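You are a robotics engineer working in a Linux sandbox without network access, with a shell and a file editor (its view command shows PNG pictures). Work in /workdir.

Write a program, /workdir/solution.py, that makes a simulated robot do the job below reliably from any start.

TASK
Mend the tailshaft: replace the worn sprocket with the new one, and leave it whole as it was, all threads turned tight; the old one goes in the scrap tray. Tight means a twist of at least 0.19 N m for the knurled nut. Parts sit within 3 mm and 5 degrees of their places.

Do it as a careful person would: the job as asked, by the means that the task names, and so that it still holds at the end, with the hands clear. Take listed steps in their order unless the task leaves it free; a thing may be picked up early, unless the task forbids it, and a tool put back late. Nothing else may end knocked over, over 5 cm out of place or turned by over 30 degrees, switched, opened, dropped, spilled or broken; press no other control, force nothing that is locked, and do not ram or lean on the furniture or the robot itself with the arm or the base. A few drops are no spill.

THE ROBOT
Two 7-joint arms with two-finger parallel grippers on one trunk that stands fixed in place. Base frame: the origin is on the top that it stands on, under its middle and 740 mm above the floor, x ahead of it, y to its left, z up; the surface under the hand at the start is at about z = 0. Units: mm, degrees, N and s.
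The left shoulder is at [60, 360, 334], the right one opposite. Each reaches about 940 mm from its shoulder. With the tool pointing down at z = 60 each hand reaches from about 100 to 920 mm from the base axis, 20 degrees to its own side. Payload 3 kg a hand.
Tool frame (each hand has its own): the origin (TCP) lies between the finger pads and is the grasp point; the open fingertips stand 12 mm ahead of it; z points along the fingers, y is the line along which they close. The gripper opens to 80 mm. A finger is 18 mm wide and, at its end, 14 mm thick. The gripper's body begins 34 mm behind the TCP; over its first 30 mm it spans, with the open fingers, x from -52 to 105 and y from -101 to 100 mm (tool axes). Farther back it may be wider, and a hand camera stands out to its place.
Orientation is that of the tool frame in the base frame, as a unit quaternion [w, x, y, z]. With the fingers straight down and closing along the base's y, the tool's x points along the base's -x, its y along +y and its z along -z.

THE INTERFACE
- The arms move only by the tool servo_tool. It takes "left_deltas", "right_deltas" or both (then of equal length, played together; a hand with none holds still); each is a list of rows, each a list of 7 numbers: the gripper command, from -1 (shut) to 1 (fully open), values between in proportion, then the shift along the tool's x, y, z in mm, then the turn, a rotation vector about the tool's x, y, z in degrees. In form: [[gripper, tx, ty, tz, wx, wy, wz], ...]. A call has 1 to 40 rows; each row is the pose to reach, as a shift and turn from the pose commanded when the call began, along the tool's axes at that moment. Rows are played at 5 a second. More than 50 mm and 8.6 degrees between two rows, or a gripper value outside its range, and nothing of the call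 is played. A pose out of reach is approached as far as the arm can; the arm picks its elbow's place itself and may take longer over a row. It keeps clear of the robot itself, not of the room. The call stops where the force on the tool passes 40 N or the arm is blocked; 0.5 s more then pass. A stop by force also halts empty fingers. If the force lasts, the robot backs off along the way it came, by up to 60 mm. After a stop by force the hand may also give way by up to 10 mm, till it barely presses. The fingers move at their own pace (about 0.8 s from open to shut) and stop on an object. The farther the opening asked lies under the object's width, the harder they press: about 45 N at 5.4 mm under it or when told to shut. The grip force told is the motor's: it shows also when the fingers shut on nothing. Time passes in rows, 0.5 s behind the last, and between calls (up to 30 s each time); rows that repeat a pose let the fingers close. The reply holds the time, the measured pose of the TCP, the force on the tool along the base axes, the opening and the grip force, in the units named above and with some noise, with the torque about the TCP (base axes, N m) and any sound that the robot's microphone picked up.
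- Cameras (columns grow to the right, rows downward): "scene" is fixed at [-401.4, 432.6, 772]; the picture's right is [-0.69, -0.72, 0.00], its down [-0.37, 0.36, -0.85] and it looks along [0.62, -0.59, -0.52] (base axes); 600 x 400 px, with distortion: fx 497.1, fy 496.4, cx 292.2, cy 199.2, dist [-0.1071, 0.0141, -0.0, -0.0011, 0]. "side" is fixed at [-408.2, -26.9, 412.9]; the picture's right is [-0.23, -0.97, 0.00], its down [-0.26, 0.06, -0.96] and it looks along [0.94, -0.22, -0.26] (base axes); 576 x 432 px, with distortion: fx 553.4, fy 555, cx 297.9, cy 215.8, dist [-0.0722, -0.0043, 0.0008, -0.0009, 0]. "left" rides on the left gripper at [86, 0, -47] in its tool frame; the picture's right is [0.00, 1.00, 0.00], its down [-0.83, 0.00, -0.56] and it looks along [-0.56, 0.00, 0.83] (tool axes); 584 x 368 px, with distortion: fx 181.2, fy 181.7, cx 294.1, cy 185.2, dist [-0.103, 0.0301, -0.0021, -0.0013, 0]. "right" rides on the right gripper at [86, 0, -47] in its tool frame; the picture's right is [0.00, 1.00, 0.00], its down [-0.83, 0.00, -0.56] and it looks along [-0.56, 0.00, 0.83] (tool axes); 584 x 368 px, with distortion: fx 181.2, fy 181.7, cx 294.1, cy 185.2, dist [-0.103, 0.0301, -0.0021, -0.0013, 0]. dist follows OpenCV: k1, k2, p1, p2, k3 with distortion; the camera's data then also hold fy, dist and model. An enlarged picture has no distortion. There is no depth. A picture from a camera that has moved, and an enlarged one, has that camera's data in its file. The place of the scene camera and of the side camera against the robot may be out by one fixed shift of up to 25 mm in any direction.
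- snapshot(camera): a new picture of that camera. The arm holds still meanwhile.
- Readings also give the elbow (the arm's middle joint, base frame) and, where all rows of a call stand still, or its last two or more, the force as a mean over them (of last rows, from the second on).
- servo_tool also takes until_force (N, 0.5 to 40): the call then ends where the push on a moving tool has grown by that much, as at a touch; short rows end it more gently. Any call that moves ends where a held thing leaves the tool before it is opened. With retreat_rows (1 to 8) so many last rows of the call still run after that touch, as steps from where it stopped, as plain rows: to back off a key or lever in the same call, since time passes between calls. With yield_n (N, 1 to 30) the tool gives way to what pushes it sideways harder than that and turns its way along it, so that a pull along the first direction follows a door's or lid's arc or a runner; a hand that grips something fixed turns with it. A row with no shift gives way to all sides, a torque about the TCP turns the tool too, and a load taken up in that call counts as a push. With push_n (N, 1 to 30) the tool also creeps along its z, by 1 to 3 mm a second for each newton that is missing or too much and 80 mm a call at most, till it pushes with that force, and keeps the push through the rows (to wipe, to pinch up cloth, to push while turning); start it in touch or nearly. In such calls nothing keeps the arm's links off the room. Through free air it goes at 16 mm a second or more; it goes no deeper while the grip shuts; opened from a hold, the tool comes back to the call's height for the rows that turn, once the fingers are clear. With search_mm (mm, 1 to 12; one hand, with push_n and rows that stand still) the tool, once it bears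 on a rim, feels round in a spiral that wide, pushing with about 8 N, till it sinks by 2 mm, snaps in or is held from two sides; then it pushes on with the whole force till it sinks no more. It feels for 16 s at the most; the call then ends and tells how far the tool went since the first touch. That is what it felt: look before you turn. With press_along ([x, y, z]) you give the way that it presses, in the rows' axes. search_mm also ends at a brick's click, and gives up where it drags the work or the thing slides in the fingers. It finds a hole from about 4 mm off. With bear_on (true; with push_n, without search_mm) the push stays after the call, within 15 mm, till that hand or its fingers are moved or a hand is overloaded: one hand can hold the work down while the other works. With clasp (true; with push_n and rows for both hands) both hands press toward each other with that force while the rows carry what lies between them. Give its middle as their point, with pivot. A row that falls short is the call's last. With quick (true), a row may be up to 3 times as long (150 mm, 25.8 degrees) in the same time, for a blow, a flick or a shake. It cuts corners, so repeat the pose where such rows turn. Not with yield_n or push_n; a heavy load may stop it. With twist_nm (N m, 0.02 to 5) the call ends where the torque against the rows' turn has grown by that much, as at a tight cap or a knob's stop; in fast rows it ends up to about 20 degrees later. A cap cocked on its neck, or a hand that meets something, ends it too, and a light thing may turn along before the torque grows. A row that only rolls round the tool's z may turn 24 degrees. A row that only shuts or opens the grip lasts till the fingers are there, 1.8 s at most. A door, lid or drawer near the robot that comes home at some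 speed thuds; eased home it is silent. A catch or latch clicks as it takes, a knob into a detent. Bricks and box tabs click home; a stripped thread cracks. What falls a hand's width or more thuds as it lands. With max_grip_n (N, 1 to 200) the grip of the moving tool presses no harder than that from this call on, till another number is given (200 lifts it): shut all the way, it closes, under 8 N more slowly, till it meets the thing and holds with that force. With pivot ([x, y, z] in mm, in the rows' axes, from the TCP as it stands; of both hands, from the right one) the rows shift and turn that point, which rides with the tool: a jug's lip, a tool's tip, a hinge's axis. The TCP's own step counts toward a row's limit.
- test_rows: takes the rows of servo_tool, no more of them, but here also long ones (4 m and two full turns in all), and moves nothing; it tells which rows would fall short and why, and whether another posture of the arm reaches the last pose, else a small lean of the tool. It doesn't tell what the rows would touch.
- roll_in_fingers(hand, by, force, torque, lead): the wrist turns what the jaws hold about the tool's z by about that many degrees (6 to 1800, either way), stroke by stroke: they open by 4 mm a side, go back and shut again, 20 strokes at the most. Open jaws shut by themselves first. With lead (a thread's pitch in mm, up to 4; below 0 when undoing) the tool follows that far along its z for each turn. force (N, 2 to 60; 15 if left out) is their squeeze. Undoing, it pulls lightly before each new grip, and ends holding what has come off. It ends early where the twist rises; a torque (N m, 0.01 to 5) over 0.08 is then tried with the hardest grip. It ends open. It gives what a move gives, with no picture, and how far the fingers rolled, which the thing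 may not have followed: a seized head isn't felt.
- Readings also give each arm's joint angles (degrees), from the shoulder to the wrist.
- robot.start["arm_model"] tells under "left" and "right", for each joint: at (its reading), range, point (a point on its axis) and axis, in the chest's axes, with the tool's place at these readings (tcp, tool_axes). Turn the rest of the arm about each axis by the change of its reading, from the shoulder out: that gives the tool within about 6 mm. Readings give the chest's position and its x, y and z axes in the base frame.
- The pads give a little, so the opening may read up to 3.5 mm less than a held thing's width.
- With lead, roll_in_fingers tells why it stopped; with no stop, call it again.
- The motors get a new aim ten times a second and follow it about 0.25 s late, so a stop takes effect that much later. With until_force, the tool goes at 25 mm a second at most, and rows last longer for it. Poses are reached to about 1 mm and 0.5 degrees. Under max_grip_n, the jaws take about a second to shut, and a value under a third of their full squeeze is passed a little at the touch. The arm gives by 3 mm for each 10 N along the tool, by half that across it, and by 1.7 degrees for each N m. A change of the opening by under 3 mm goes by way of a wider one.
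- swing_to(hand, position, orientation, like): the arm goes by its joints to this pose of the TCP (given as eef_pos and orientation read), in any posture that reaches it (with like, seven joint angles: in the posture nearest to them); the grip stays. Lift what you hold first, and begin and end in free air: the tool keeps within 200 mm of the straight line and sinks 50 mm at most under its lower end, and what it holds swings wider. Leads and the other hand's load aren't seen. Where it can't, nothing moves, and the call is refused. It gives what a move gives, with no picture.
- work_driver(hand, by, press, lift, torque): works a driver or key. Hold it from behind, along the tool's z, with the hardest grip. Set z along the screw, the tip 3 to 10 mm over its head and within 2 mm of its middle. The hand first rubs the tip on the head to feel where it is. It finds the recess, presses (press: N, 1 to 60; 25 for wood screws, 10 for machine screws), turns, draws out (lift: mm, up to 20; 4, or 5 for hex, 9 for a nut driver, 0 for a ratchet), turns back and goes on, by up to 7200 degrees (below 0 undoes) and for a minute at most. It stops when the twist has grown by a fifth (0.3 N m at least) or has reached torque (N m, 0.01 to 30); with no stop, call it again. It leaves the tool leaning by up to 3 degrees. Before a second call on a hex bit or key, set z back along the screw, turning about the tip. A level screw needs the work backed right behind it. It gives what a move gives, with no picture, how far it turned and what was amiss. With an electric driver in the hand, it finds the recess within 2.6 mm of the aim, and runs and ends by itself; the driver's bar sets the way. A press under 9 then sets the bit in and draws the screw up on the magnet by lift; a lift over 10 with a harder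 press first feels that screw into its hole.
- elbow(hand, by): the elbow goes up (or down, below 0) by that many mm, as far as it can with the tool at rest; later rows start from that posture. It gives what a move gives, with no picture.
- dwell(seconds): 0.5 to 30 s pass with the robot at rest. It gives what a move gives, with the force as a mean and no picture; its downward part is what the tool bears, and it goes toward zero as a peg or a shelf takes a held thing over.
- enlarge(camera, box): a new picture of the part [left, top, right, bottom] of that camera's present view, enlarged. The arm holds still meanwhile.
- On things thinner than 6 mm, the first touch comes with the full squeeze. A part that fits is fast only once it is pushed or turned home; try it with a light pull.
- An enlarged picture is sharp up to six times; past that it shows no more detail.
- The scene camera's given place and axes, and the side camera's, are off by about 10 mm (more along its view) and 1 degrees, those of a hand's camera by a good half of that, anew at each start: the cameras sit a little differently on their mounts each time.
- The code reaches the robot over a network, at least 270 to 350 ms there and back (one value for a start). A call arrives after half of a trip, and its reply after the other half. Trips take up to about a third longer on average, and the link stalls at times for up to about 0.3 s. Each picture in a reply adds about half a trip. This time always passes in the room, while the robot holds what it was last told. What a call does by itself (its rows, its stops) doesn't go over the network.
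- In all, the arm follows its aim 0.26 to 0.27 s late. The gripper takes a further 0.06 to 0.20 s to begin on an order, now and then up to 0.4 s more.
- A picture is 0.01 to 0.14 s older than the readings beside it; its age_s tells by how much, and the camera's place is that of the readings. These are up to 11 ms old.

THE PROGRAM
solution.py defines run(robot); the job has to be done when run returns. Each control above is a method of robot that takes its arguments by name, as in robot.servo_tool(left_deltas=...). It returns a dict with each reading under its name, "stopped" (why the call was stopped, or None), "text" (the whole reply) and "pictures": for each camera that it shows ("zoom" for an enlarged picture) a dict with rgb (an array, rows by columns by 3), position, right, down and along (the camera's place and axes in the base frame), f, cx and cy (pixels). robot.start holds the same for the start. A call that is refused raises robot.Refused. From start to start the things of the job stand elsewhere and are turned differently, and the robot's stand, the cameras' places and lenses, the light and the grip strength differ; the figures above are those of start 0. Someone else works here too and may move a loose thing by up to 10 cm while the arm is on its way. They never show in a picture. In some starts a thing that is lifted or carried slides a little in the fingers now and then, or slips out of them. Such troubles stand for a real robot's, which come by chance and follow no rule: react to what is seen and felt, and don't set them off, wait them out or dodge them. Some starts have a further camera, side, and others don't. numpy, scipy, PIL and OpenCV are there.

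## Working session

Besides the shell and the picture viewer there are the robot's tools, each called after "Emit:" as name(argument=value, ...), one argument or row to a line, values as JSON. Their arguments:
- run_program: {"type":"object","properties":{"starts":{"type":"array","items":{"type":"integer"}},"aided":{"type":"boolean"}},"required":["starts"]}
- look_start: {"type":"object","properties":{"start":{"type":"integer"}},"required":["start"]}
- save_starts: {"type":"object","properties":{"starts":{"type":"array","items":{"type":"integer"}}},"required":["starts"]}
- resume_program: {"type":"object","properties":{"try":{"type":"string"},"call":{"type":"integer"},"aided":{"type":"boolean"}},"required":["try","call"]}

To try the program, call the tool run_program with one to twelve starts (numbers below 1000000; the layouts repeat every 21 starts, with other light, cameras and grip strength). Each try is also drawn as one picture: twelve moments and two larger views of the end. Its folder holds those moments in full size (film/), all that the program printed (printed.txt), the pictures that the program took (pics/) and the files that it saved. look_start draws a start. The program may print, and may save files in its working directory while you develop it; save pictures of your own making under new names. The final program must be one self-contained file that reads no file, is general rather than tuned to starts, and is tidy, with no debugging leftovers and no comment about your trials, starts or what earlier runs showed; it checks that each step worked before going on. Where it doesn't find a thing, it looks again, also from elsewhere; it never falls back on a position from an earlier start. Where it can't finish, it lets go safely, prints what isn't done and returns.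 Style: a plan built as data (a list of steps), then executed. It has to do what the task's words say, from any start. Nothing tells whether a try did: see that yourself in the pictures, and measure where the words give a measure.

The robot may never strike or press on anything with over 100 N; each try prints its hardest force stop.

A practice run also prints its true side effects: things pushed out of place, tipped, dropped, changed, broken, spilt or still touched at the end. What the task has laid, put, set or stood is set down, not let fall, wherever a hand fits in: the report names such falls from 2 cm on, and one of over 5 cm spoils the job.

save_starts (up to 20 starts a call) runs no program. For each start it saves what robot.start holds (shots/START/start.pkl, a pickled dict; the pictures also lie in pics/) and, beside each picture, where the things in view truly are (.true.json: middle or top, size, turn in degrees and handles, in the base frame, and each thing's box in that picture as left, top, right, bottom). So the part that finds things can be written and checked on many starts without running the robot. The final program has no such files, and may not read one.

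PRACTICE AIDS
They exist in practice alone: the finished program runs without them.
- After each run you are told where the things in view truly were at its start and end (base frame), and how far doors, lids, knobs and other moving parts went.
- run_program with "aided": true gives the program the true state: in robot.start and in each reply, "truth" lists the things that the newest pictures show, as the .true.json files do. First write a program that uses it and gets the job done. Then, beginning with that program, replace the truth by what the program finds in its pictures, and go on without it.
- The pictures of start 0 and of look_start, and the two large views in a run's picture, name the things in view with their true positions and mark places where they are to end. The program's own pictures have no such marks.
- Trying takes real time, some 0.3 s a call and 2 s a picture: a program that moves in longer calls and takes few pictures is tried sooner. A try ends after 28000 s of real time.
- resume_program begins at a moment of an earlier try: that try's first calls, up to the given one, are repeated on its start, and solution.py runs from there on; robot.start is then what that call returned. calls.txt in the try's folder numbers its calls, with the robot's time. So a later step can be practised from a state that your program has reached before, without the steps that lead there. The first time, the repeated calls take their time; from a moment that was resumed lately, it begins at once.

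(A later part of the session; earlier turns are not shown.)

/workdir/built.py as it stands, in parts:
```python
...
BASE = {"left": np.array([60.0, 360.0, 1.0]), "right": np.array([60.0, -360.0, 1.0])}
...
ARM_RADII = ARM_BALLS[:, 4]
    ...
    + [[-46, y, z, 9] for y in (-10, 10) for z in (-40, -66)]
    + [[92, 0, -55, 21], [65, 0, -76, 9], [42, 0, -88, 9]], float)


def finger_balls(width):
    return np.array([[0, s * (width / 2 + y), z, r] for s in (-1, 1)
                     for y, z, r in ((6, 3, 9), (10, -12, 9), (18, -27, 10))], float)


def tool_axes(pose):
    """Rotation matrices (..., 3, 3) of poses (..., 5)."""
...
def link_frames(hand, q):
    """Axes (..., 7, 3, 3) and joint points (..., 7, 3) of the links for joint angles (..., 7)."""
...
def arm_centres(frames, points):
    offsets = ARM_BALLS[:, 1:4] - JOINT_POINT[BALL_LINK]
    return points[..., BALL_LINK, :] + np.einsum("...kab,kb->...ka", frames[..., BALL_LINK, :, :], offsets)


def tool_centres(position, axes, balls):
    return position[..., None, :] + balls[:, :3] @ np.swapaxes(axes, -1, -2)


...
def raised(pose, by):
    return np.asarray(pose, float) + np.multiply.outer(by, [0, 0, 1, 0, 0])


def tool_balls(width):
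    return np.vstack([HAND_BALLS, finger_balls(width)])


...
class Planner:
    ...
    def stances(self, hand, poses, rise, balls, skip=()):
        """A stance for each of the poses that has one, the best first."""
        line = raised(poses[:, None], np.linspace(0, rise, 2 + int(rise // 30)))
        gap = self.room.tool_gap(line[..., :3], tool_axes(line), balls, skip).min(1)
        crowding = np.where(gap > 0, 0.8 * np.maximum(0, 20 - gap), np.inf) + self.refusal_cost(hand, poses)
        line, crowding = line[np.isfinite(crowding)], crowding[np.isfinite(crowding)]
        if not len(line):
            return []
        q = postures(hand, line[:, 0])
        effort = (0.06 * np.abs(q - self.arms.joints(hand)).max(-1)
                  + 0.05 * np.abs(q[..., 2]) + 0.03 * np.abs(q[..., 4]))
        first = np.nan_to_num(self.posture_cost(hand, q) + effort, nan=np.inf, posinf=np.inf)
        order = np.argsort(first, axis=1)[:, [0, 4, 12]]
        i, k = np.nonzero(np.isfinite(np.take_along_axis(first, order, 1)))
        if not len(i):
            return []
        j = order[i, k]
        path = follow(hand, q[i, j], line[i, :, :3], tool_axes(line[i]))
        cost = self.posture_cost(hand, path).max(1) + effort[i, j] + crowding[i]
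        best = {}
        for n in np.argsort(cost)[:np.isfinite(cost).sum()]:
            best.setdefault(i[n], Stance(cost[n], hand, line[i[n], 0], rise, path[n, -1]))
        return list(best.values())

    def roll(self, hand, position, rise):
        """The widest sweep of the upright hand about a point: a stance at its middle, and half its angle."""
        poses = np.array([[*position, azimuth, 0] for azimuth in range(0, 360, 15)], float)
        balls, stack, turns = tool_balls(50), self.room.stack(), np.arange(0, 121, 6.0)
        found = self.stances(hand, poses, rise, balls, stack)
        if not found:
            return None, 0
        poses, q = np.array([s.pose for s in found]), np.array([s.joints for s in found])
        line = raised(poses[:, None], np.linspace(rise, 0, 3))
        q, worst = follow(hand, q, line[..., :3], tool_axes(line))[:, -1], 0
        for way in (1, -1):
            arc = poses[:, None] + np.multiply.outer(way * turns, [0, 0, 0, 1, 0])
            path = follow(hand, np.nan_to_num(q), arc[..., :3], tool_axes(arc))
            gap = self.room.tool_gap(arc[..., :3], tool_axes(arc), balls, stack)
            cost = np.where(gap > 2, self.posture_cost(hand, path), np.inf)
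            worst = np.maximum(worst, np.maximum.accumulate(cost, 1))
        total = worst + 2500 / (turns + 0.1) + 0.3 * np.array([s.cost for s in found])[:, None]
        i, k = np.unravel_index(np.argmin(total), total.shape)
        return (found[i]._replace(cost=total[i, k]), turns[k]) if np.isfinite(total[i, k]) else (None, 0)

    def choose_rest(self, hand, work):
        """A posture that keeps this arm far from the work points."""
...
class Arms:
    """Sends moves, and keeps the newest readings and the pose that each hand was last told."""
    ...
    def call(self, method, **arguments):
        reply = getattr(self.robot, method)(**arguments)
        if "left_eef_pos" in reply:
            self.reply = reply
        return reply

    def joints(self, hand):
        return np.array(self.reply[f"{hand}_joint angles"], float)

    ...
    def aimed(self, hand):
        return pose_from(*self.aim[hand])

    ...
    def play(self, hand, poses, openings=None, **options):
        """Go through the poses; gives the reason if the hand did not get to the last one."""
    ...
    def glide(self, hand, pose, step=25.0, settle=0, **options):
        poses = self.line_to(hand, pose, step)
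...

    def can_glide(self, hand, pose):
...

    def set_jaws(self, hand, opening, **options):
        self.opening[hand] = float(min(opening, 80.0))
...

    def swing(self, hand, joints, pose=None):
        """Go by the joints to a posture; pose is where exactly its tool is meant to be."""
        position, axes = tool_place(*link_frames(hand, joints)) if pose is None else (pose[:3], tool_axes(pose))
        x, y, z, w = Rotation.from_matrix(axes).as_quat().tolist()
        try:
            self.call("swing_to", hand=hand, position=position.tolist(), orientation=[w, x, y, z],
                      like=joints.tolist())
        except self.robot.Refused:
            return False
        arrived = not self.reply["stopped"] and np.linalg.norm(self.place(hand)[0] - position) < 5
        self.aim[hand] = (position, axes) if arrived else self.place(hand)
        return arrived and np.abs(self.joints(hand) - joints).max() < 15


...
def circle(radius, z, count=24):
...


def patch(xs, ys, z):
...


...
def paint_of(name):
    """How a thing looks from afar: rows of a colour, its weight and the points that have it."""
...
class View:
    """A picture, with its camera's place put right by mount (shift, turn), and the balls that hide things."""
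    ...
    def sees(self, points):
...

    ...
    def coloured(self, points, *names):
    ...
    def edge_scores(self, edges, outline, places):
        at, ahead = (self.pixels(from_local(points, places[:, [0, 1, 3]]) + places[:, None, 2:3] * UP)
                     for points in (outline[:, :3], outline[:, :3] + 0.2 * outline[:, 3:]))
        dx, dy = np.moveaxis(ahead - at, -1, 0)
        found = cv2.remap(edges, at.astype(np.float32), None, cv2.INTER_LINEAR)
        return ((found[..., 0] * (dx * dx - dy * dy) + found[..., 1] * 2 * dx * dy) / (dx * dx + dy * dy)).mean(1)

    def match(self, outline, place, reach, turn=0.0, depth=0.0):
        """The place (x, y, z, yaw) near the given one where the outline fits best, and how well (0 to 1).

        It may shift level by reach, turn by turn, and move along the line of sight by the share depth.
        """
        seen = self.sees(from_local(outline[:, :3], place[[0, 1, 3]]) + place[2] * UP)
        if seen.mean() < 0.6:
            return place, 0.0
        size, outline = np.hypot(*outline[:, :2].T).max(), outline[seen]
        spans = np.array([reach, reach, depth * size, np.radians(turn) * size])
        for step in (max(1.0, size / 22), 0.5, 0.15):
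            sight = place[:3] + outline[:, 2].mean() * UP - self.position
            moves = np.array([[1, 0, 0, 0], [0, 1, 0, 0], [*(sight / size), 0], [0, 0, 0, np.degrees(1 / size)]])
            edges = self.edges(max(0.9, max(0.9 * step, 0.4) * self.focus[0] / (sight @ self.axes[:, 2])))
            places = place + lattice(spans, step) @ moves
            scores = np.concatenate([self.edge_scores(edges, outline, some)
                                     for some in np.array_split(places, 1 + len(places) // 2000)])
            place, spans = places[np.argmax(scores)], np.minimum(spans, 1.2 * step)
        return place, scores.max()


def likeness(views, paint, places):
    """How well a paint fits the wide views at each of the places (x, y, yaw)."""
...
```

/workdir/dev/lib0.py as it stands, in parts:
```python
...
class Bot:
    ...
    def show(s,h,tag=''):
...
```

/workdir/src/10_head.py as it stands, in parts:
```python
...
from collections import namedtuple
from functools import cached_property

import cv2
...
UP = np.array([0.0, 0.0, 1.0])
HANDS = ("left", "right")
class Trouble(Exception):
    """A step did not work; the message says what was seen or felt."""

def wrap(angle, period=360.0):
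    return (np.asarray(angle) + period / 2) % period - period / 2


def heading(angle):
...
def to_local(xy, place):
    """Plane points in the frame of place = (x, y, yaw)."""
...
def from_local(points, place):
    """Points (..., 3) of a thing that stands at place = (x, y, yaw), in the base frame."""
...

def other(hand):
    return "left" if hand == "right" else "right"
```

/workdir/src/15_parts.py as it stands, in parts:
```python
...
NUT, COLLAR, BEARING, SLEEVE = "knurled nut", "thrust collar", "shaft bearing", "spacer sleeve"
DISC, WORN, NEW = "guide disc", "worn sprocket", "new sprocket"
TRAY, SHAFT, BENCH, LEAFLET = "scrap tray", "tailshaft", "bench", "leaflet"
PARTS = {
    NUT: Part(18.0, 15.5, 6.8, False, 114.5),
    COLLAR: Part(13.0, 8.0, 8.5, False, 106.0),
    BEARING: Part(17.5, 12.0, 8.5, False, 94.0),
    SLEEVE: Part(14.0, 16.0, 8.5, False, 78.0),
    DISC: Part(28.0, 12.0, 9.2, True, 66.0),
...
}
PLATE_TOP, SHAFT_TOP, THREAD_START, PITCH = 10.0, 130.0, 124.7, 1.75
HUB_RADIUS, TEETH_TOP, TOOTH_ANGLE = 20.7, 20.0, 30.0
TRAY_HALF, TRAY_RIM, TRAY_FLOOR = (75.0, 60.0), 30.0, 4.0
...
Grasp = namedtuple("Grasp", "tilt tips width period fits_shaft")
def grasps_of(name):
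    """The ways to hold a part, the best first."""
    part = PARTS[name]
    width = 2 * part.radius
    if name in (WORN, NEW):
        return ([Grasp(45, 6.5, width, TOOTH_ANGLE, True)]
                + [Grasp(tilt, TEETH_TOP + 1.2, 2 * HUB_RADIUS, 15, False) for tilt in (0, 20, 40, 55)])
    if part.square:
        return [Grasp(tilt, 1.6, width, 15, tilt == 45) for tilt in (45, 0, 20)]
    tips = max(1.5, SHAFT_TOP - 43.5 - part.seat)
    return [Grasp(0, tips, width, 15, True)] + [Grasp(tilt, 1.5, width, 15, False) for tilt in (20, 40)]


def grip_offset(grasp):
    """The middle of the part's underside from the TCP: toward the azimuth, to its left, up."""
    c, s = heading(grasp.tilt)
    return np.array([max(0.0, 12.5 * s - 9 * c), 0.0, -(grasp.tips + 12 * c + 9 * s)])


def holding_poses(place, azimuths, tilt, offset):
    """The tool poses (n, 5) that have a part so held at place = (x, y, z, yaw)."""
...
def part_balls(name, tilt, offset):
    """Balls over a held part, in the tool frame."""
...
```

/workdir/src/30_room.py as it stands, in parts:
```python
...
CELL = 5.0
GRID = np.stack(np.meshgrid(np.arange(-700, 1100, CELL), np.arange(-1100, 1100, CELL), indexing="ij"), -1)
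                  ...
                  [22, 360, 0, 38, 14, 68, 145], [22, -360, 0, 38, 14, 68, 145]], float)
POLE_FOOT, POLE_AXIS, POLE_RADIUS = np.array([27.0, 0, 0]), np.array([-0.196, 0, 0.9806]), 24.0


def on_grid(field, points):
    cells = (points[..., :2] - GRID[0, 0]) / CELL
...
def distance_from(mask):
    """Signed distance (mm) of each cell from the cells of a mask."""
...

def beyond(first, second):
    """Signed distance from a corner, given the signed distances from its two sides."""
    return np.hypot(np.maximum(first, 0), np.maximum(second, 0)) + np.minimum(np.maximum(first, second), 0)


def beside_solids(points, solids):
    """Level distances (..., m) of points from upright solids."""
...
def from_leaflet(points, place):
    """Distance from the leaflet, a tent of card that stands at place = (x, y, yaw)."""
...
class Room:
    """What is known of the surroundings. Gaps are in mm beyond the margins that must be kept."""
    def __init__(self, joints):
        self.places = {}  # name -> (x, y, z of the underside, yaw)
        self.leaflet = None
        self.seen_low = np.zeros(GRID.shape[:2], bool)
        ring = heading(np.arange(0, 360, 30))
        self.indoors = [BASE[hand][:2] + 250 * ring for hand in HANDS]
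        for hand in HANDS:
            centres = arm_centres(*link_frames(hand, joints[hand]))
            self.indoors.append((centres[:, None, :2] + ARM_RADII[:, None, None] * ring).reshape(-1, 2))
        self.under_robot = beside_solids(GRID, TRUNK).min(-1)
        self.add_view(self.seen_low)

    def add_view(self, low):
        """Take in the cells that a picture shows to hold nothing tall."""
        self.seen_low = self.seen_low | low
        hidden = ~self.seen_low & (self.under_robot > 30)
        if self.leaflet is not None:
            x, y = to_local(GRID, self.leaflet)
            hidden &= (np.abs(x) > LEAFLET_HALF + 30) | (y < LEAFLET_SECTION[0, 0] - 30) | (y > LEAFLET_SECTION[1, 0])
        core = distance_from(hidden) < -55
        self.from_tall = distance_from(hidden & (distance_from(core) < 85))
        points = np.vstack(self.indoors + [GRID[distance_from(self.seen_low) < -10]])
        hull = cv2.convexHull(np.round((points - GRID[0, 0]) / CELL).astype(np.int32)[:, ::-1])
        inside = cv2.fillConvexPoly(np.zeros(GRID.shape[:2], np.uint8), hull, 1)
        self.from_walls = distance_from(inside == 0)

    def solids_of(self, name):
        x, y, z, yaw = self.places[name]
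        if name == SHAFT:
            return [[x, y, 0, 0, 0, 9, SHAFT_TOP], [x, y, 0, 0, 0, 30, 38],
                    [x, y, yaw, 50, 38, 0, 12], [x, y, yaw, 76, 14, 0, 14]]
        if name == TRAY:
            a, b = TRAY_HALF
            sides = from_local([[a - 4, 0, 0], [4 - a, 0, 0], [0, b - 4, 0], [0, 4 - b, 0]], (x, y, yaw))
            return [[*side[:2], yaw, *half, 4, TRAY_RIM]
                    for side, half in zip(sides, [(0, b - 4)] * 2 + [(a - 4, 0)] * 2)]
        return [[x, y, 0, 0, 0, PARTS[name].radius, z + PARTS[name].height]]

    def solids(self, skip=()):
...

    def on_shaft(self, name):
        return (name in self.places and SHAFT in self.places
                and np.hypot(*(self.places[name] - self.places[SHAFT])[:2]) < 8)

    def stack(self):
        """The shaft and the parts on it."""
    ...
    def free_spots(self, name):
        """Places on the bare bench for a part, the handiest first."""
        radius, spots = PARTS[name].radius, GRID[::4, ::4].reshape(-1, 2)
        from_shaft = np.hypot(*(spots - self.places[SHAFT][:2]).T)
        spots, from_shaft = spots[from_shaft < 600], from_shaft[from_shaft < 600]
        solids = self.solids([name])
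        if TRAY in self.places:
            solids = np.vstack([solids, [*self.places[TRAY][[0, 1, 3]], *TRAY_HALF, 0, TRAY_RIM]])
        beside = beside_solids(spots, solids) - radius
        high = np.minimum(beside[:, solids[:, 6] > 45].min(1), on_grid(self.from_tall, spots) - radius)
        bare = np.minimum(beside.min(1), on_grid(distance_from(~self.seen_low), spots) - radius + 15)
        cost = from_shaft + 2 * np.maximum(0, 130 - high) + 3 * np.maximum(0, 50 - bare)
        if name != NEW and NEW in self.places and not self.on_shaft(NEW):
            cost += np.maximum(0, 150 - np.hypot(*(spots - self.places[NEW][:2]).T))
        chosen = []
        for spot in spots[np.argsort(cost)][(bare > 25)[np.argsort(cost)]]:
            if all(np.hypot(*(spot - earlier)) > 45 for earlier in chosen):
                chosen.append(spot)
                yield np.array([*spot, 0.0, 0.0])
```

```bash
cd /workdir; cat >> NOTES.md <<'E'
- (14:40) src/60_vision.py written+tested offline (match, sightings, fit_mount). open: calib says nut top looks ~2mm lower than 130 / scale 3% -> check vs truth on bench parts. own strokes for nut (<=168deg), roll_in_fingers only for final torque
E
cat > src/70_worker.py <<'E'


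# ---------------------------------------------------------------- getting about and finding things

# turn: the part's yaw less the hand's azimuth.
Hold = namedtuple("Hold", "name hand grasp turn")
CLEAR_MATCH = 0.33
LIKELY = {SHAFT: 0.45, TRAY: 0.5, LEAFLET: 0.6}


def poses_at(spots, z, azimuths, tilt):
    return np.array([[x, y, z, azimuth, tilt] for x, y in spots for azimuth in azimuths], float)


def survey_poses():
    """Sets of high poses for each hand; a picture is taken from one pose of each set."""
    inner, outer = [(240, 190), (290, 190), (240, 250)], [(300, 310), (220, 380), (340, 380)]
    for spots, azimuths, tilt in ((inner, (180, 160, 200), 34), (inner + outer, (180, 150, 210), 0),
                                  (outer, (120, 140, 220, 240), 34), (inner, (90, 120, 240, 270), 25),
                                  ([(100, 190), (140, 230), (60, 170)], (90, 135, 180, 225, 270), 34)):
        for hand, side in zip(HANDS, (1, -1)):
            yield hand, poses_at(spots, 440, azimuths, tilt) * [1, side, 1, side, 1]


class Worker:
    """Moves the arms about, and finds things with the cameras on the hands."""

    def __init__(self, robot):
        self.arms = Arms(robot)
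        self.room = Room({hand: self.arms.joints(hand) for hand in HANDS})
        self.planner = Planner(self.room, self.arms)
        self.first_pictures = {hand: (robot.start["pictures"][hand], self.arms.place(hand)) for hand in HANDS}
        self.mounts, self.hold, self.hand = {}, None, HANDS[0]

    def balls(self, hand):
        balls = tool_balls(self.arms.width(hand))
        if self.hold and self.hold.hand == hand:
            return np.vstack([balls, part_balls(self.hold.name, self.hold.grasp.tilt, grip_offset(self.hold.grasp))])
        return balls

    def check_hold(self):
        if self.hold and self.arms.width(self.hold.hand) < self.hold.grasp.width - 12:
            name, position = self.hold.name, self.arms.place(self.hold.hand)[0]
            self.hold, self.room.places[name] = None, np.array([*position[:2], 0, 0])
            self.room.lost.add(name)
            raise Trouble(f"the {name} has left the fingers")

    def swing(self, hand, joints, pose=None):
        for attempt in range(4):
            routes = list(islice(self.planner.routes(hand, joints, self.balls(hand)), attempt + 1))
            if not routes:
                break
            arrived = all(self.arms.swing(hand, q, pose if q is routes[-1][-1] else None) for q in routes[-1])
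            self.check_hold()
            if arrived:
                return True
        return False

    def retire(self, hand):
        rest = self.planner.rest.get(hand)
        if rest is not None and np.abs(self.arms.joints(hand) - rest).max() > 15 and not self.swing(hand, rest):
            raise Trouble(f"the {hand} arm found no way to its rest")

    def approach(self, stance):
        """Go to the top of a stance's upright line; a stance that the robot cannot take is struck off."""
        self.retire(other(stance.hand))
        self.hand = stance.hand
        if (self.swing(stance.hand, stance.joints, raised(stance.pose, stance.rise))
                and (not stance.rise or self.arms.can_glide(stance.hand, stance.pose))):
            return True
        self.planner.refused.append(stance)
        return False

    def look_from(self, hand, poses):
        return any(self.approach(stance) for stance in self.planner.stances(hand, poses, 0, self.balls(hand))[:4])

    def view_of(self, hand, picture):
        screens = [MAST_BALLS]
        for each in HANDS:
            centres = arm_centres(*link_frames(each, self.arms.joints(each)))
            screens.append(np.column_stack([centres, ARM_RADII + 12])[:-8 if each == hand else None])
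        balls = self.balls(hand)
        balls = balls[np.linalg.norm(balls[:, :3] - CAMERA_AT, axis=1) > 45]
        screens.append(np.column_stack([tool_centres(*self.arms.place(hand), balls), balls[:, 3] + 2]))
        return View(picture, self.mounts.get(hand, np.zeros(6)), np.vstack(screens))

    def wide(self, hand):
        return self.view_of(hand, self.arms.call("snapshot", camera=hand)["pictures"][hand])

    def foreseen(self, hand):
        """The wide view that the hand's camera has now, without taking the picture."""
        picture, (first_position, first_axes) = self.first_pictures[hand]
        position, axes = self.arms.place(hand)
        turn = axes @ first_axes.T
        moved = {key: turn @ picture[key] for key in ("right", "down", "along")}
        return self.view_of(hand, {**picture, **moved,
                                   "position": position + turn @ (picture["position"] - first_position)})

    def close_up(self, hand, points, margin):
        """An enlarged view of the points; None if they are out of sight."""
        view = self.foreseen(hand)
        if view.sees(points).mean() < 0.7:
            return None
        pixels = view.pixels((points[:, None] + circle(margin + 3, 0, 8)).reshape(-1, 3))
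        low, high = pixels.min(0), pixels.max(0)
        half = view.size / 2 * np.clip(((high - low) / view.size).max(), 1 / 6, 0.95)
        middle = np.clip((low + high) / 2, half, view.size - half)
        box = np.concatenate([middle - half, middle + half]).round().astype(int).tolist()
        return self.view_of(hand, self.arms.call("enlarge", camera=hand, box=box)["pictures"]["zoom"])

    def sight(self, hand, name, place, reach, turn=0.0):
        """A close view of a thing, and the place near the given one at which it shows; else None."""
        outline = outline_of(name)
        view = self.close_up(hand, placed(outline[:, :3], place), reach)
        if view:
            found, quality = view.match(outline, place, reach, turn, 0.03 if hand in self.mounts else 0.07)
            if quality > CLEAR_MATCH:
                line = found[:3] + outline[:, 2].mean() * UP - view.position
                found[:3] += line * (place[2] - found[2]) / line[2]
                return view, found
        return None

    def measure(self, hand, name, place, reach):
        seen = self.sight(hand, name, place, reach, 45.0 * PARTS[name].square)
        return seen and seen[1:]

    def likely_places(self, views, name, area):
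        step, period = {LEAFLET: (30, 360), TRAY: (15, 180)}.get(name, (CELL, 0))
        return [place for place, score in sightings(views, name, area, step, period)
                if score > LIKELY.get(name, 0.55)]

    def survey(self):
        """Find the shaft, the new sprocket, the tray, and what stands in the way."""
        room, views = self.room, []

        def take_in(view):
            views.append(view)
            room.add_view(view.coloured(np.dstack([GRID, 0 * GRID[..., 0]]), "ground")[0])

        for hand in HANDS:
            take_in(self.view_of(hand, self.first_pictures[hand][0]))
        for hand, poses in survey_poses():
            if not self.look_from(hand, poses):
                continue
            take_in(self.wide(hand))
            if len(views) < 4:
                continue
            self.take_stock(views)
            if {SHAFT, NEW, TRAY} <= set(room.places) and (room.leaflet is not None or len(views) > 5):
                return
        missing = [name for name in (SHAFT, NEW, TRAY) if name not in room.places]
        if missing:
            raise Trouble("no picture shows the " + " or the ".join(missing))

    def take_stock(self, views):
        room = self.room
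        for place in self.likely_places(views, LEAFLET, room.on_bench(120) & ~room.seen_low)[:1]:
            room.leaflet = place[[0, 1, 3]]
            room.add_view(room.seen_low)
        for place in self.likely_places(views, TRAY, room.on_bench(0))[:1]:
            room.places[TRAY] = place
        for name, top in ((SHAFT, NUT), (NEW, NEW)):
            for place in [] if name in room.places else self.likely_places(views, name, room.vacant(name)):
                place[2] = PARTS[top].seat if name == SHAFT else 0
                hands = sorted(HANDS, key=lambda hand: np.linalg.norm(self.foreseen(hand).position - place[:3]))
                for found, in filter(None, (self.measure(hand, top, place, 22) for hand in hands)):
                    room.places[name] = found
                    break
                if name in room.places:
                    break
        if SHAFT in room.places and NUT not in room.places:
            room.set_shaft(room.places[SHAFT][:2], 0.0)

    def calibrate(self, hand, name):
        """Find how the hand's camera sits, from views of a part from several sides; gives the part's place."""
        place, top, sights, used = self.room.places[name].copy(), PARTS[name].height * UP, [], []
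        for tilt, height in ((30, 120), (45, 45), (0, 45), (0, 45), (45, 45), (20, 60), (0, 70), (35, 80)):
            poses = poses_at([place[:2]], place[2] + top[2] + height, range(0, 360, 15), tilt)
            stances = self.planner.stances(hand, poses, 0, self.balls(hand))
            earlier = [azimuth for each, azimuth in used if each == tilt]
            stances.sort(key=lambda s: s.cost - 0.2 * min([150, *np.abs(wrap(s.pose[3] - earlier))]))
            stance = next((stance for stance in stances[:3] if self.approach(stance)), None)
            if stance is None:
                continue
            self.arms.call("dwell", seconds=0.5)
            seen = self.sight(hand, name, place, 18, 45.0 * PARTS[name].square)
            if seen:
                used.append((tilt, stance.pose[3]))
                sights.append((seen[0], seen[1][:3] + top))
                mount, place[:2], miss = fit_mount(sights, place[:3] + top)
                if len(sights) >= 5 and miss < 0.8:
                    self.mounts[hand] = mount
                    return np.append(place[:3], seen[1][3])
        raise Trouble(f"the views of the {name} from the {hand} hand do not agree")

    def find_on_shaft(self, hand, name):
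        """Where a part sits on the shaft, home or caught higher up; None if it is not there."""
        part, shaft, outline = PARTS[name], self.room.places[SHAFT], outline_of(name)
        heights = [part.seat] + [SHOULDER] * part.square + [THREAD_START] * (name == NUT) + [SHAFT_TOP]
        places = [shaft + [0, 0, height, 0] for height in heights]
        view = self.close_up(hand, np.vstack([placed(outline[:, :3], place) for place in places]), 3)
        if not view:
            return None
        fits = [view.match(outline, place, 2, 45.0 * part.square) for place in places]
        place, quality = max(fits, key=lambda fit: fit[1])
        return np.array([*shaft[:2], *place[2:]]) if quality > CLEAR_MATCH else None

    def find_about(self, hand, name):
        """Where a loose thing lies, by a wide picture and a close one; None if they don't show it."""
        room, last, views = self.room, self.room.places[name], [self.wide(hand)]
        near = np.hypot(*np.moveaxis(GRID - room.places[TRAY][:2], -1, 0)) < 200
        for place in self.likely_places(views, TRAY, near)[:1]:
            if views[0].sees(placed(circle(70, TRAY_RIM), place)).mean() > 0.7:
                room.places[TRAY] = place
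                if name == TRAY:
                    return place
        places = [] if name == TRAY else self.likely_places(views, name, room.vacant(name))
        for place in sorted(places, key=lambda place: np.hypot(*(place - last)[:2])):
            place[2] = TRAY_FLOOR * room.in_tray(place)
            for found in self.measure(hand, name, place, 14) or ():
                return found
        return None

    def search(self, name):
        """Look for a thing that is not where it was thought to be: from here, from above it, from all round."""
        room, last = self.room, self.room.places[name]
        spots = last[:2] + np.vstack([[0, 0], 60 * heading(np.arange(0, 360, 90))])
        lookouts = [(self.hand, None)] + [(self.hand, poses_at(spots, z, azimuths, 30)) for z, azimuths in (
            (230, (180, 210, 150)), (300, (90, 120, 60)), (300, (270, 240, 300)))]
        for hand, poses in lookouts + list(survey_poses()):
            if poses is not None and not self.look_from(hand, poses):
                continue
            found = self.find_about(hand, name)
            if found is None and name != TRAY and np.hypot(*(last - room.places[SHAFT])[:2]) < 80:
                found = self.find_on_shaft(hand, name)
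            if found is not None:
                room.places[name] = found
                room.lost.discard(name)
                return
        raise Lost(f"no picture shows the {name}")
E
cat > src/80_job.py <<'E'


# ---------------------------------------------------------------- the job

GRIP, TWIST = 30.0, 0.3
NUT_GRASP = grasps_of(NUT)[0]
NUT_TCP = -grip_offset(NUT_GRASP)[2]  # how far the TCP is over the nut's underside
NUT_OPENING = 48.0


class Mender(Worker):
    """Carries out the steps of the plan."""

    def __init__(self, robot):
        super().__init__(robot)
        self.main = None  # the hand that works at the shaft

    def get_ready(self):
        """Choose the hand for the shaft, put the other away, and measure the shaft closely."""
        room, shaft = self.room, self.room.places[SHAFT][:2]
        for hand in HANDS:
            work = [[*shaft, 200], [*shaft, 450], [*(shaft + BASE[other(hand)][:2]) / 2, 550],
                    [*room.places[TRAY][:2], 300], [*room.places[NEW][:2], 300]]
            self.planner.choose_rest(hand, np.array(work))
        rolls = [self.planner.roll(hand, [*shaft, PARTS[NUT].seat + NUT_TCP], 30)[0] for hand in HANDS]
        if not any(rolls):
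            raise Trouble("neither hand has room to turn the nut")
        self.main = min(filter(None, rolls), key=lambda stance: stance.cost).hand
        shaft = self.calibrate(self.main, NUT)[:2]
        for tilt, z in ((34, 260), (45, 230), (20, 300), (0, 280)):
            if self.look_from(self.main, poses_at([shaft], z, range(0, 360, 30), tilt)):
                seen = self.sight(self.main, SHAFT, np.array([*shaft, 0, 0]), 3, 90)
                if seen:
                    return room.set_shaft(shaft, seen[1][3])
        raise Trouble("no picture shows how the shaft's foot is turned")

    def rise_from(self, place):
        if self.room.at_shaft(place):
            return SHAFT_TOP + 16 - place[2]
        return 50.0 if self.room.in_tray(place) else 40.0

    def stances_at(self, hand, name, grasp, place, period):
        """Stances in which the hand has a part at a place, in steps of period from the place's yaw."""
        room, at_shaft = self.room, self.room.at_shaft(place)
        if at_shaft and (hand != self.main or not grasp.fits_shaft):
            return []
        poses = holding_poses(place, place[3] + np.arange(0, 360, period), grasp.tilt, grip_offset(grasp))
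        return self.planner.stances(hand, poses, self.rise_from(place), tool_balls(opening_for(grasp)),
                                    [name] + room.stack() * at_shaft)

    def nut_stance(self, height):
        """The stance for turning the nut, and half the angle of a stroke."""
        position = [*self.room.places[SHAFT][:2], height + NUT_TCP]
        return self.planner.roll(self.main, position, SHAFT_TOP + 16 - height)

    def delivery(self, hold, goal):
        """The best stance in which to let go of a held part at its goal, and its place then; or None."""
        room, (name, hand, grasp, turn) = self.room, hold
        if goal == SHAFT:
            place = room.places[SHAFT] + [0, 0, THREAD_START if name == NUT else PARTS[name].seat, -turn]
            places, period = [place], 90 if PARTS[name].square else 15
        elif goal == TRAY:
            x, y, _, yaw = room.places[TRAY]
            places = [[*spot, 0] for spot in from_local(patch((0, 20, -20), [0], TRAY_FLOOR), (x, y, yaw))]
            period = 5
        else:
            places, period = islice(room.free_spots(name), 12), 15
        best = None
        for rank, place in enumerate(np.array(place) for place in places):
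            stances = self.stances_at(hand, name, grasp, place, period)
            if not stances:
                continue
            cost = stances[0].cost + 2 * rank
            if goal == BENCH and name == NEW:
                onward = self.stances_at(self.main, name, grasps_of(name)[0], place, 15)
                cost += onward[2].cost if len(onward) > 2 else 100
            if best is None or cost < best[0].cost:
                best = stances[0]._replace(cost=cost), np.append(place[:3], stances[0].pose[3] + turn)
            if best[0].cost < 15 + 2 * rank:
                break
        return best

    def best_grasp(self, name, goal, detour):
        """How to take a part: the hold, the stance, and whether that hold gets it to its goal."""
        place = self.room.places[name]
        for hand in (self.main, other(self.main)):
            ways = []
            for rank, grasp in enumerate(grasps_of(name)):
                keyed = goal == SHAFT and grasp.fits_shaft and PARTS[name].square
                for stance in self.stances_at(hand, name, grasp, place, grasp.period)[:4 if keyed else 1]:
                    hold = Hold(name, hand, grasp, place[3] - stance.pose[3])
                    onward = self.delivery(hold, goal)
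                    cost = stance.cost + 2 * rank + (onward[0].cost if onward else detour)
                    ways.append((cost, hold, stance, bool(onward)))
                if ways and min(way[0] for way in ways) < 30:
                    break
            if ways:
                return min(ways, key=lambda way: way[0])[1:]
        raise Trouble(f"no hand has room to take the {name}")

    def slide(self, hand, z, force):
        """Go straight up or down to a height, stopping at a touch; gives how far short the hand ended."""
        pose = self.arms.aimed(hand)
        pose[2] = z
        self.arms.glide(hand, pose, step=10, until_force=force)
        self.check_hold()
        return abs(self.arms.pose(hand)[2] - z)

    def grip(self, hold, force=GRIP):
        self.arms.set_jaws(hold.hand, 0, max_grip_n=force)
        width = self.arms.width(hold.hand)
        if not -5 < width - hold.grasp.width < 3:
            raise Trouble(f"the jaws closed to {width:.0f} mm on the {hold.name}")
        self.hold = hold

    def lift(self, stance):
        hand, top = stance.hand, stance.pose[2] + stance.rise
        for _ in range(3):
            if self.slide(hand, top, 15) < 5:
                del self.room.places[self.hold.name]
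                return
            self.arms.glide(hand, self.arms.pose(hand), settle=3, yield_n=1.5)
        raise Trouble(f"the {self.hold.name} does not lift off")

    def let_go(self, stance, place):
        hold, self.hold = self.hold, None
        self.room.places[hold.name] = place
        self.arms.set_jaws(hold.hand, opening_for(hold.grasp))
        self.slide(hold.hand, stance.pose[2] + stance.rise, 10)

    def pick(self, hold, stance):
        """Take a part up; False if the plan for it has to be made anew."""
        room, arms, (name, hand, grasp, _), pose = self.room, self.arms, hold, stance.pose
        if hand not in self.mounts:
            room.places[name] = self.calibrate(hand, name)
            return False
        if not self.approach(stance):
            return False
        arms.set_jaws(hand, opening_for(grasp))
        if not room.on_shaft(name):
            last = room.places[name]
            for found in self.measure(hand, name, last, 12) or ():
                turned_by = wrap(found[3] - last[3], 90)
                room.places[name] = found
                if np.hypot(*(found - last)[:2]) > 3 or abs(turned_by) > 4:
                    return False
                pose = holding_poses(found, pose[3] + turned_by, grasp.tilt, grip_offset(grasp))[0]
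                break
            else:
                room.lost.add(name)
                return False
        line = [raised(pose, stance.rise - down) for down in np.linspace(0, stance.rise, 2 + int(stance.rise // 10))]
        arms.play(hand, np.array(line), until_force=5)
        if arms.pose(hand)[2] - pose[2] > 2.5:
            self.planner.refused.append(stance)
            raise Trouble(f"the hand met something on its way down to the {name}")
        self.grip(hold)
        self.lift(stance)
        return True

    def set_down(self, goal):
        """Lay the held part on the bench or in the tray; False if the plan for it has to be made anew."""
        room, hold = self.room, self.hold
        stance, place = self.delivery(hold, goal) or (None, None)
        if stance is None:
            raise Trouble(f"there is no room to lay the {hold.name} down")
        if not self.approach(stance):
            return False
        if goal == TRAY and not self.tray_is_there():
            return False
        if self.slide(hold.hand, stance.pose[2] - 1.5, 3) > 7 + 10 * len(room.taken):
            room.taken.append(place[:2])
            self.slide(hold.hand, stance.pose[2] + stance.rise, 10)
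            return False
        room.taken.clear()
        self.let_go(stance, place)
        if goal == TRAY:
            self.confirm(hold.name)
        return True

    def tray_is_there(self):
        last = self.room.places[TRAY]
        if likeness([self.wide(self.hand)], paint_of(TRAY), last[None, [0, 1, 3]])[0] > LIKELY[TRAY]:
            return True
        self.search(TRAY)
        return False

    def confirm(self, name):
        """Look whether a part that was just let go lies where it should."""
        room = self.room
        if room.on_shaft(name):
            found = self.find_on_shaft(self.hand, name)
        else:
            found, = self.measure(self.hand, name, room.places[name], 8) or [None]
        if found is None:
            room.lost.add(name)
        else:
            room.places[name] = found

    def feel_in(self, hand):
        """Feel round for the way on, and push the held part in as far as it goes."""
        pose = self.arms.aimed(hand)
        self.arms.play(hand, np.array([pose, pose]), push_n=8, search_mm=4,
                       press_along=(tool_axes(pose).T @ -UP).tolist())
        self.check_hold()

    def wriggle(self, hand):
        """Turn the held part to and fro under a light push, to bring its square onto the shaft's."""
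        pose, offset = self.arms.aimed(hand), grip_offset(self.hold.grasp)
        middle = pose[:3] + from_local(offset[None], (0, 0, pose[3]))[0]
        poses = holding_poses(middle, pose[3] + 7 * np.sin(np.linspace(0, 2 * np.pi, 25)), pose[4], offset)
        self.arms.play(hand, poses, push_n=4, press_along=(tool_axes(pose).T @ -UP).tolist(), twist_nm=0.3)
        self.check_hold()

    def slide_on(self):
        """Put the held part over the shaft and down to its seat."""
        hold, hand = self.hold, self.hold.hand
        stance, place = self.delivery(hold, SHAFT) or (None, None)
        if stance is None:
            raise Trouble(f"there is no room to fit the {hold.name}")
        if not self.approach(stance):
            return False
        remedies = [self.feel_in] * 2 + [self.wriggle, self.feel_in] * PARTS[hold.name].square
        while self.slide(hand, stance.pose[2] - 1.5, 4) > 6:
            if not remedies:
                raise Trouble(f"the {hold.name} does not go down the shaft")
            remedies.pop(0)(hand)
        self.let_go(stance, place)
        self.confirm(hold.name)
        return True

    def roll_to(self, stance, angle, z=None, opening=None, **options):
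        """Roll the upright hand to an angle from the stance's azimuth; it first goes to z and sets its jaws."""
        hand, pose = stance.hand, self.arms.aimed(stance.hand)
        start = wrap(pose[3] - stance.pose[3])
        angles = np.linspace(start, angle, 1 + int(np.ceil(abs(angle - start) / 23.9)))
        poses = np.array([[*stance.pose[:2], pose[2] if z is None else z, stance.pose[3] + a, 0] for a in angles])
        if opening is not None:
            self.arms.opening[hand] = opening
        return self.arms.play(hand, poses, **options)

    def stroke(self, stance, half, way, z, force, **options):
        """Grip the nut at the height z and turn it one stroke, clockwise if way is 1; it stays gripped."""
        self.hold = None
        self.arms.set_jaws(stance.hand, NUT_OPENING)
        self.roll_to(stance, way * half, z)
        self.grip(Hold(NUT, stance.hand, NUT_GRASP, 0.0), force)
        return self.roll_to(stance, -way * half, **options)

    def nut_is_free(self, hand):
        z = self.arms.aimed(hand)[2]
        free = self.slide(hand, z + 4, 4) < 1.2
        if not free:
            self.slide(hand, z, 20)
        return free

    def go_to_nut(self, height):
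        for _ in range(6):
            stance, half = self.nut_stance(height)
            if stance is None:
                break
            if self.approach(stance):
                return stance, half
        raise Trouble("there is no room to turn the nut")

    def reach_nut(self, height):
        stance, half = self.go_to_nut(height)
        self.arms.set_jaws(stance.hand, NUT_OPENING)
        if self.slide(stance.hand, stance.pose[2], 5) > 2.5:
            raise Trouble("the hand met something on its way down to the nut")
        return stance, half

    def unscrew(self):
        """Run the nut up its thread and lift it off."""
        height = min(self.room.places[NUT][2], THREAD_START)
        stance, half = self.reach_nut(height)
        travel = PITCH * half / 180
        for count in range(int(2 * (THREAD_START - PARTS[NUT].seat) / travel)):
            self.stroke(stance, half, -1, min(height + travel / 2, THREAD_START) + NUT_TCP, 45 if count < 2 else GRIP)
            height = self.room.places[NUT][2] = min(height + travel, THREAD_START)
            if height > THREAD_START - 0.5 and self.nut_is_free(stance.hand):
                return self.lift(stance)
        raise Trouble("the nut does not come off its thread")

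    def start_nut(self):
        """Put the held nut on the shaft and turn it till its thread holds."""
        stance, half = self.go_to_nut(THREAD_START)
        hand = stance.hand
        for _ in range(3):
            self.roll_to(stance, half)
            if self.slide(hand, stance.pose[2] - 1.5, 3) > 3.5:
                self.feel_in(hand)
            self.roll_to(stance, -half, push_n=4)
            self.check_hold()
            height = self.arms.pose(hand)[2] - NUT_TCP
            if not self.nut_is_free(hand):
                self.let_go(stance, self.room.places[SHAFT] + [0, 0, min(height, THREAD_START - 0.3), 0])
                return True
            self.slide(hand, stance.pose[2] + 10, 10)
        raise Trouble("the nut's thread does not take")

    def tighten(self):
        """Run the nut down and turn it tight."""
        height, seat = self.room.places[NUT][2], PARTS[NUT].seat
        stance, half = self.reach_nut(height)
        hand, travel = stance.hand, PITCH * half / 180
        while height - travel > seat + 0.2:
            twisted = self.stroke(stance, half, 1, height - travel / 2 + NUT_TCP, 12, twist_nm=0.12)
            height = self.room.places[NUT][2] = height - travel
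            if twisted:
                break
        self.hold = None
        for _ in range(int(6 * PITCH / travel)):
            self.arms.set_jaws(hand, NUT_OPENING)
            self.roll_to(stance, half, max(height, seat) + NUT_TCP)
            stop = self.arms.twist(hand, min(2 * half, 150), TWIST)
            height -= travel
            if stop and "twist" in stop:
                break
        else:
            raise Trouble("the nut turns on and does not get tight")
        self.slide(hand, stance.pose[2] + stance.rise, 10)
        self.confirm(NUT)
        if NUT in self.room.lost or self.room.places[NUT][2] > seat + 1:
            raise Trouble("the nut is tight but not seen on its seat")

    def is_at(self, name, goal):
        room = self.room
        if name in room.lost or name not in room.places:
            return False
        place = room.places[name]
        if goal == SHAFT:
            return room.at_shaft(place) and place[2] < (THREAD_START if name == NUT else PARTS[name].seat + 1)
        return room.in_tray(place) == (goal == TRAY) and not room.at_shaft(place)

    def recover(self):
        """After a trouble: get the hand clear, with its part if that is loose, and doubt what lay near."""
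        room, arms, hand = self.room, self.arms, self.hand
        here = arms.pose(hand)
        if self.hold and self.hold.name in room.places:
            room.lost.add(self.hold.name)
            self.hold = None
        if not self.hold:
            arms.set_jaws(hand, arms.width(hand) + 16 if arms.width(hand) > 15 else 50)
        top = SHAFT_TOP + 60 if np.hypot(*(here - room.places[SHAFT][0])[:2]) < 30 else 90
        if here[2] < top:
            self.slide(hand, top, 20)
        room.lost.update(name for name in room.places if name in PARTS and not room.on_shaft(name)
                         and np.hypot(*(room.places[name][:2] - here[:2])) < 30)

    def bring(self, name, goal):
        """Get a part to its goal, by way of the bench where one hold won't do, and again after a mishap."""
        room, troubles, detour, target = self.room, 0, 45, goal
        for _ in range(40):
            try:
                if name in room.lost:
                    self.search(name)
                if self.hold is None and self.is_at(name, goal):
                    return
                if self.hold is None and name == NUT and room.on_shaft(NUT):
                    self.unscrew()
                    target = BENCH
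                elif self.hold is None:
                    hold, stance, direct = self.best_grasp(name, goal, detour)
                    if self.pick(hold, stance):
                        target, detour = (goal, detour) if direct else (BENCH, 2 * detour)
                elif target != SHAFT:
                    self.set_down(target)
                else:
                    self.start_nut() if name == NUT else self.slide_on()
            except Trouble as trouble:
                troubles, target = troubles + 1, BENCH
                if troubles > 6 or isinstance(trouble, Lost):
                    raise
                print(f"Trying again, as {trouble}.")
                with suppress(Trouble):
                    self.recover()
        raise Trouble(f"the {name} did not get there")

    def stand_clear(self):
        """Lay down what is still held, and take both hands away from the work."""
        if self.hold or self.main:
            with suppress(Trouble):
                if self.hold:
                    self.recover()
                for _ in range(5):
                    if self.hold:
                        self.set_down(BENCH)
        for hand in (self.hand, other(self.hand)):
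            with suppress(Trouble):
                self.retire(hand)


OVER_SPROCKET = (NUT, COLLAR, BEARING, SLEEVE, DISC)
PLAN = (
    [("find the things", Mender.survey, ()), ("measure the shaft", Mender.get_ready, ())]
    + [(f"take the {name} off", Mender.bring, (name, BENCH)) for name in OVER_SPROCKET]
    + [(f"lay the {WORN} in the {TRAY}", Mender.bring, (WORN, TRAY))]
    + [(f"put the {name} on", Mender.bring, (name, SHAFT)) for name in (NEW, *reversed(OVER_SPROCKET))]
    + [(f"tighten the {NUT}", Mender.tighten, ())])


def run(robot):
    mender = Mender(robot)
    for index, (_, action, arguments) in enumerate(PLAN):
        try:
            action(mender, *arguments)
        except (Trouble, robot.Refused) as trouble:
            print(f"Stopped, as {trouble}. Not done: " + "; ".join(step[0] for step in PLAN[index:]) + ".")
            break
    else:
        print("The tailshaft is mended.")
    mender.stand_clear()
E
python3 - <<'E'
def sub(f,a,b):
    s=open(f).read(); assert a in s,(f,a); open(f,'w').write(s.replace(a,b,1))
sub('src/10_head.py',"from functools import cached_property\n","from contextlib import suppress\nfrom functools import cached_property\nfrom itertools import islice\n")
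sub('src/10_head.py','''def wrap(''','''class Lost(Trouble):
    """A thing is nowhere to be seen."""


def wrap(''')
sub('src/10_head.py','''def other(''','''def placed(points, place):
    """The same for place = (x, y, z, yaw)."""
    return from_local(points, place[..., [0, 1, 3]]) + place[..., None, 2:3] * UP


def other(''')
sub('src/15_parts.py',"PLATE_TOP, SHAFT_TOP, THREAD_START, PITCH = 10.0, 130.0, 124.7, 1.75","PLATE_TOP, SHOULDER, SHAFT_TOP, THREAD_START, PITCH = 10.0, 75.5, 130.0, 124.7, 1.75")
sub('src/15_parts.py',"2 * HUB_RADIUS, 15, False) for tilt in (0, 20, 40, 55)]","2 * HUB_RADIUS, 5, False) for tilt in (0, 20, 35, 45, 55)]")
sub('src/15_parts.py',"1.6, width, 15, tilt == 45) for tilt in (45, 0, 20)]","1.6, width, 5, tilt == 45) for tilt in (45, 0, 20)]")
sub('src/15_parts.py',"[Grasp(0, tips, width, 15, True)] + [Grasp(tilt, 1.5, width, 15, False) for tilt in (20, 40)]","[Grasp(0, tips, width, 5, True)] + [Grasp(tilt, 1.5, width, 5, False) for tilt in (20, 40)]")
sub('src/15_parts.py','''def grip_offset(''','''def opening_for(grasp):
    return min(80.0, grasp.width + 16)


def grip_offset(''')
sub('src/20_arm.py','''def finger_balls(''','''CAMERA_AT = np.array([86.0, 0, -47])


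def finger_balls(''')
sub('src/20_arm.py','''[42, 0, -88, 9]], float)


CAMERA_AT''','''[42, 0, -88, 9]], float)
CAMERA_AT''')
sub('src/30_room.py','''POLE_RADIUS = np.array([27.0, 0, 0]), np.array([-0.196, 0, 0.9806]), 24.0
''','''POLE_RADIUS = np.array([27.0, 0, 0]), np.array([-0.196, 0, 0.9806]), 24.0
MAST_BALLS = np.array([[*(POLE_FOOT + POLE_AXIS * s), 32] for s in range(110, 900, 25)] + [[0, 0, 25, 58]]
                      + [[x, 0, 100, 35] for x in range(-110, 61, 28)])
''')
sub('src/30_room.py','''        self.leaflet = None
''','''        self.lost = set()  # things that may not be at those places
        self.taken = []  # spots on the bench where something was felt
        self.leaflet = None
''')
sub('src/30_room.py','''    def solids_of(self, name):''','''    def on_bench(self, margin):
        """The cells within a margin of the bench as far as it was seen."""
        return distance_from(hull_of(GRID[distance_from(self.seen_low) < -10])) <= margin

    def vacant(self, name):
        """The cells of the bench that no other known thing takes up."""
        free = beside_solids(GRID, self.solids([name])).min(-1) > 5
        if self.leaflet is not None:
            free &= from_leaflet(np.dstack([GRID, 0 * GRID[..., 0]]), self.leaflet) > 0
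        return free & self.on_bench(0)

    def set_shaft(self, middle, yaw):
        """Note where the shaft stands, whole and with the worn sprocket on it."""
        self.places[SHAFT] = np.array([*middle, 0, yaw])
        self.places.update({name: np.array([*middle, PARTS[name].seat, yaw]) for name in PARTS if name != NEW})

    def solids_of(self, name):''')
sub('src/30_room.py','''        points = np.vstack(self.indoors + [GRID[distance_from(self.seen_low) < -10]])
        hull = cv2.convexHull(np.round((points - GRID[0, 0]) / CELL).astype(np.int32)[:, ::-1])
        inside = cv2.fillConvexPoly(np.zeros(GRID.shape[:2], np.uint8), hull, 1)
        self.from_walls = distance_from(inside == 0)
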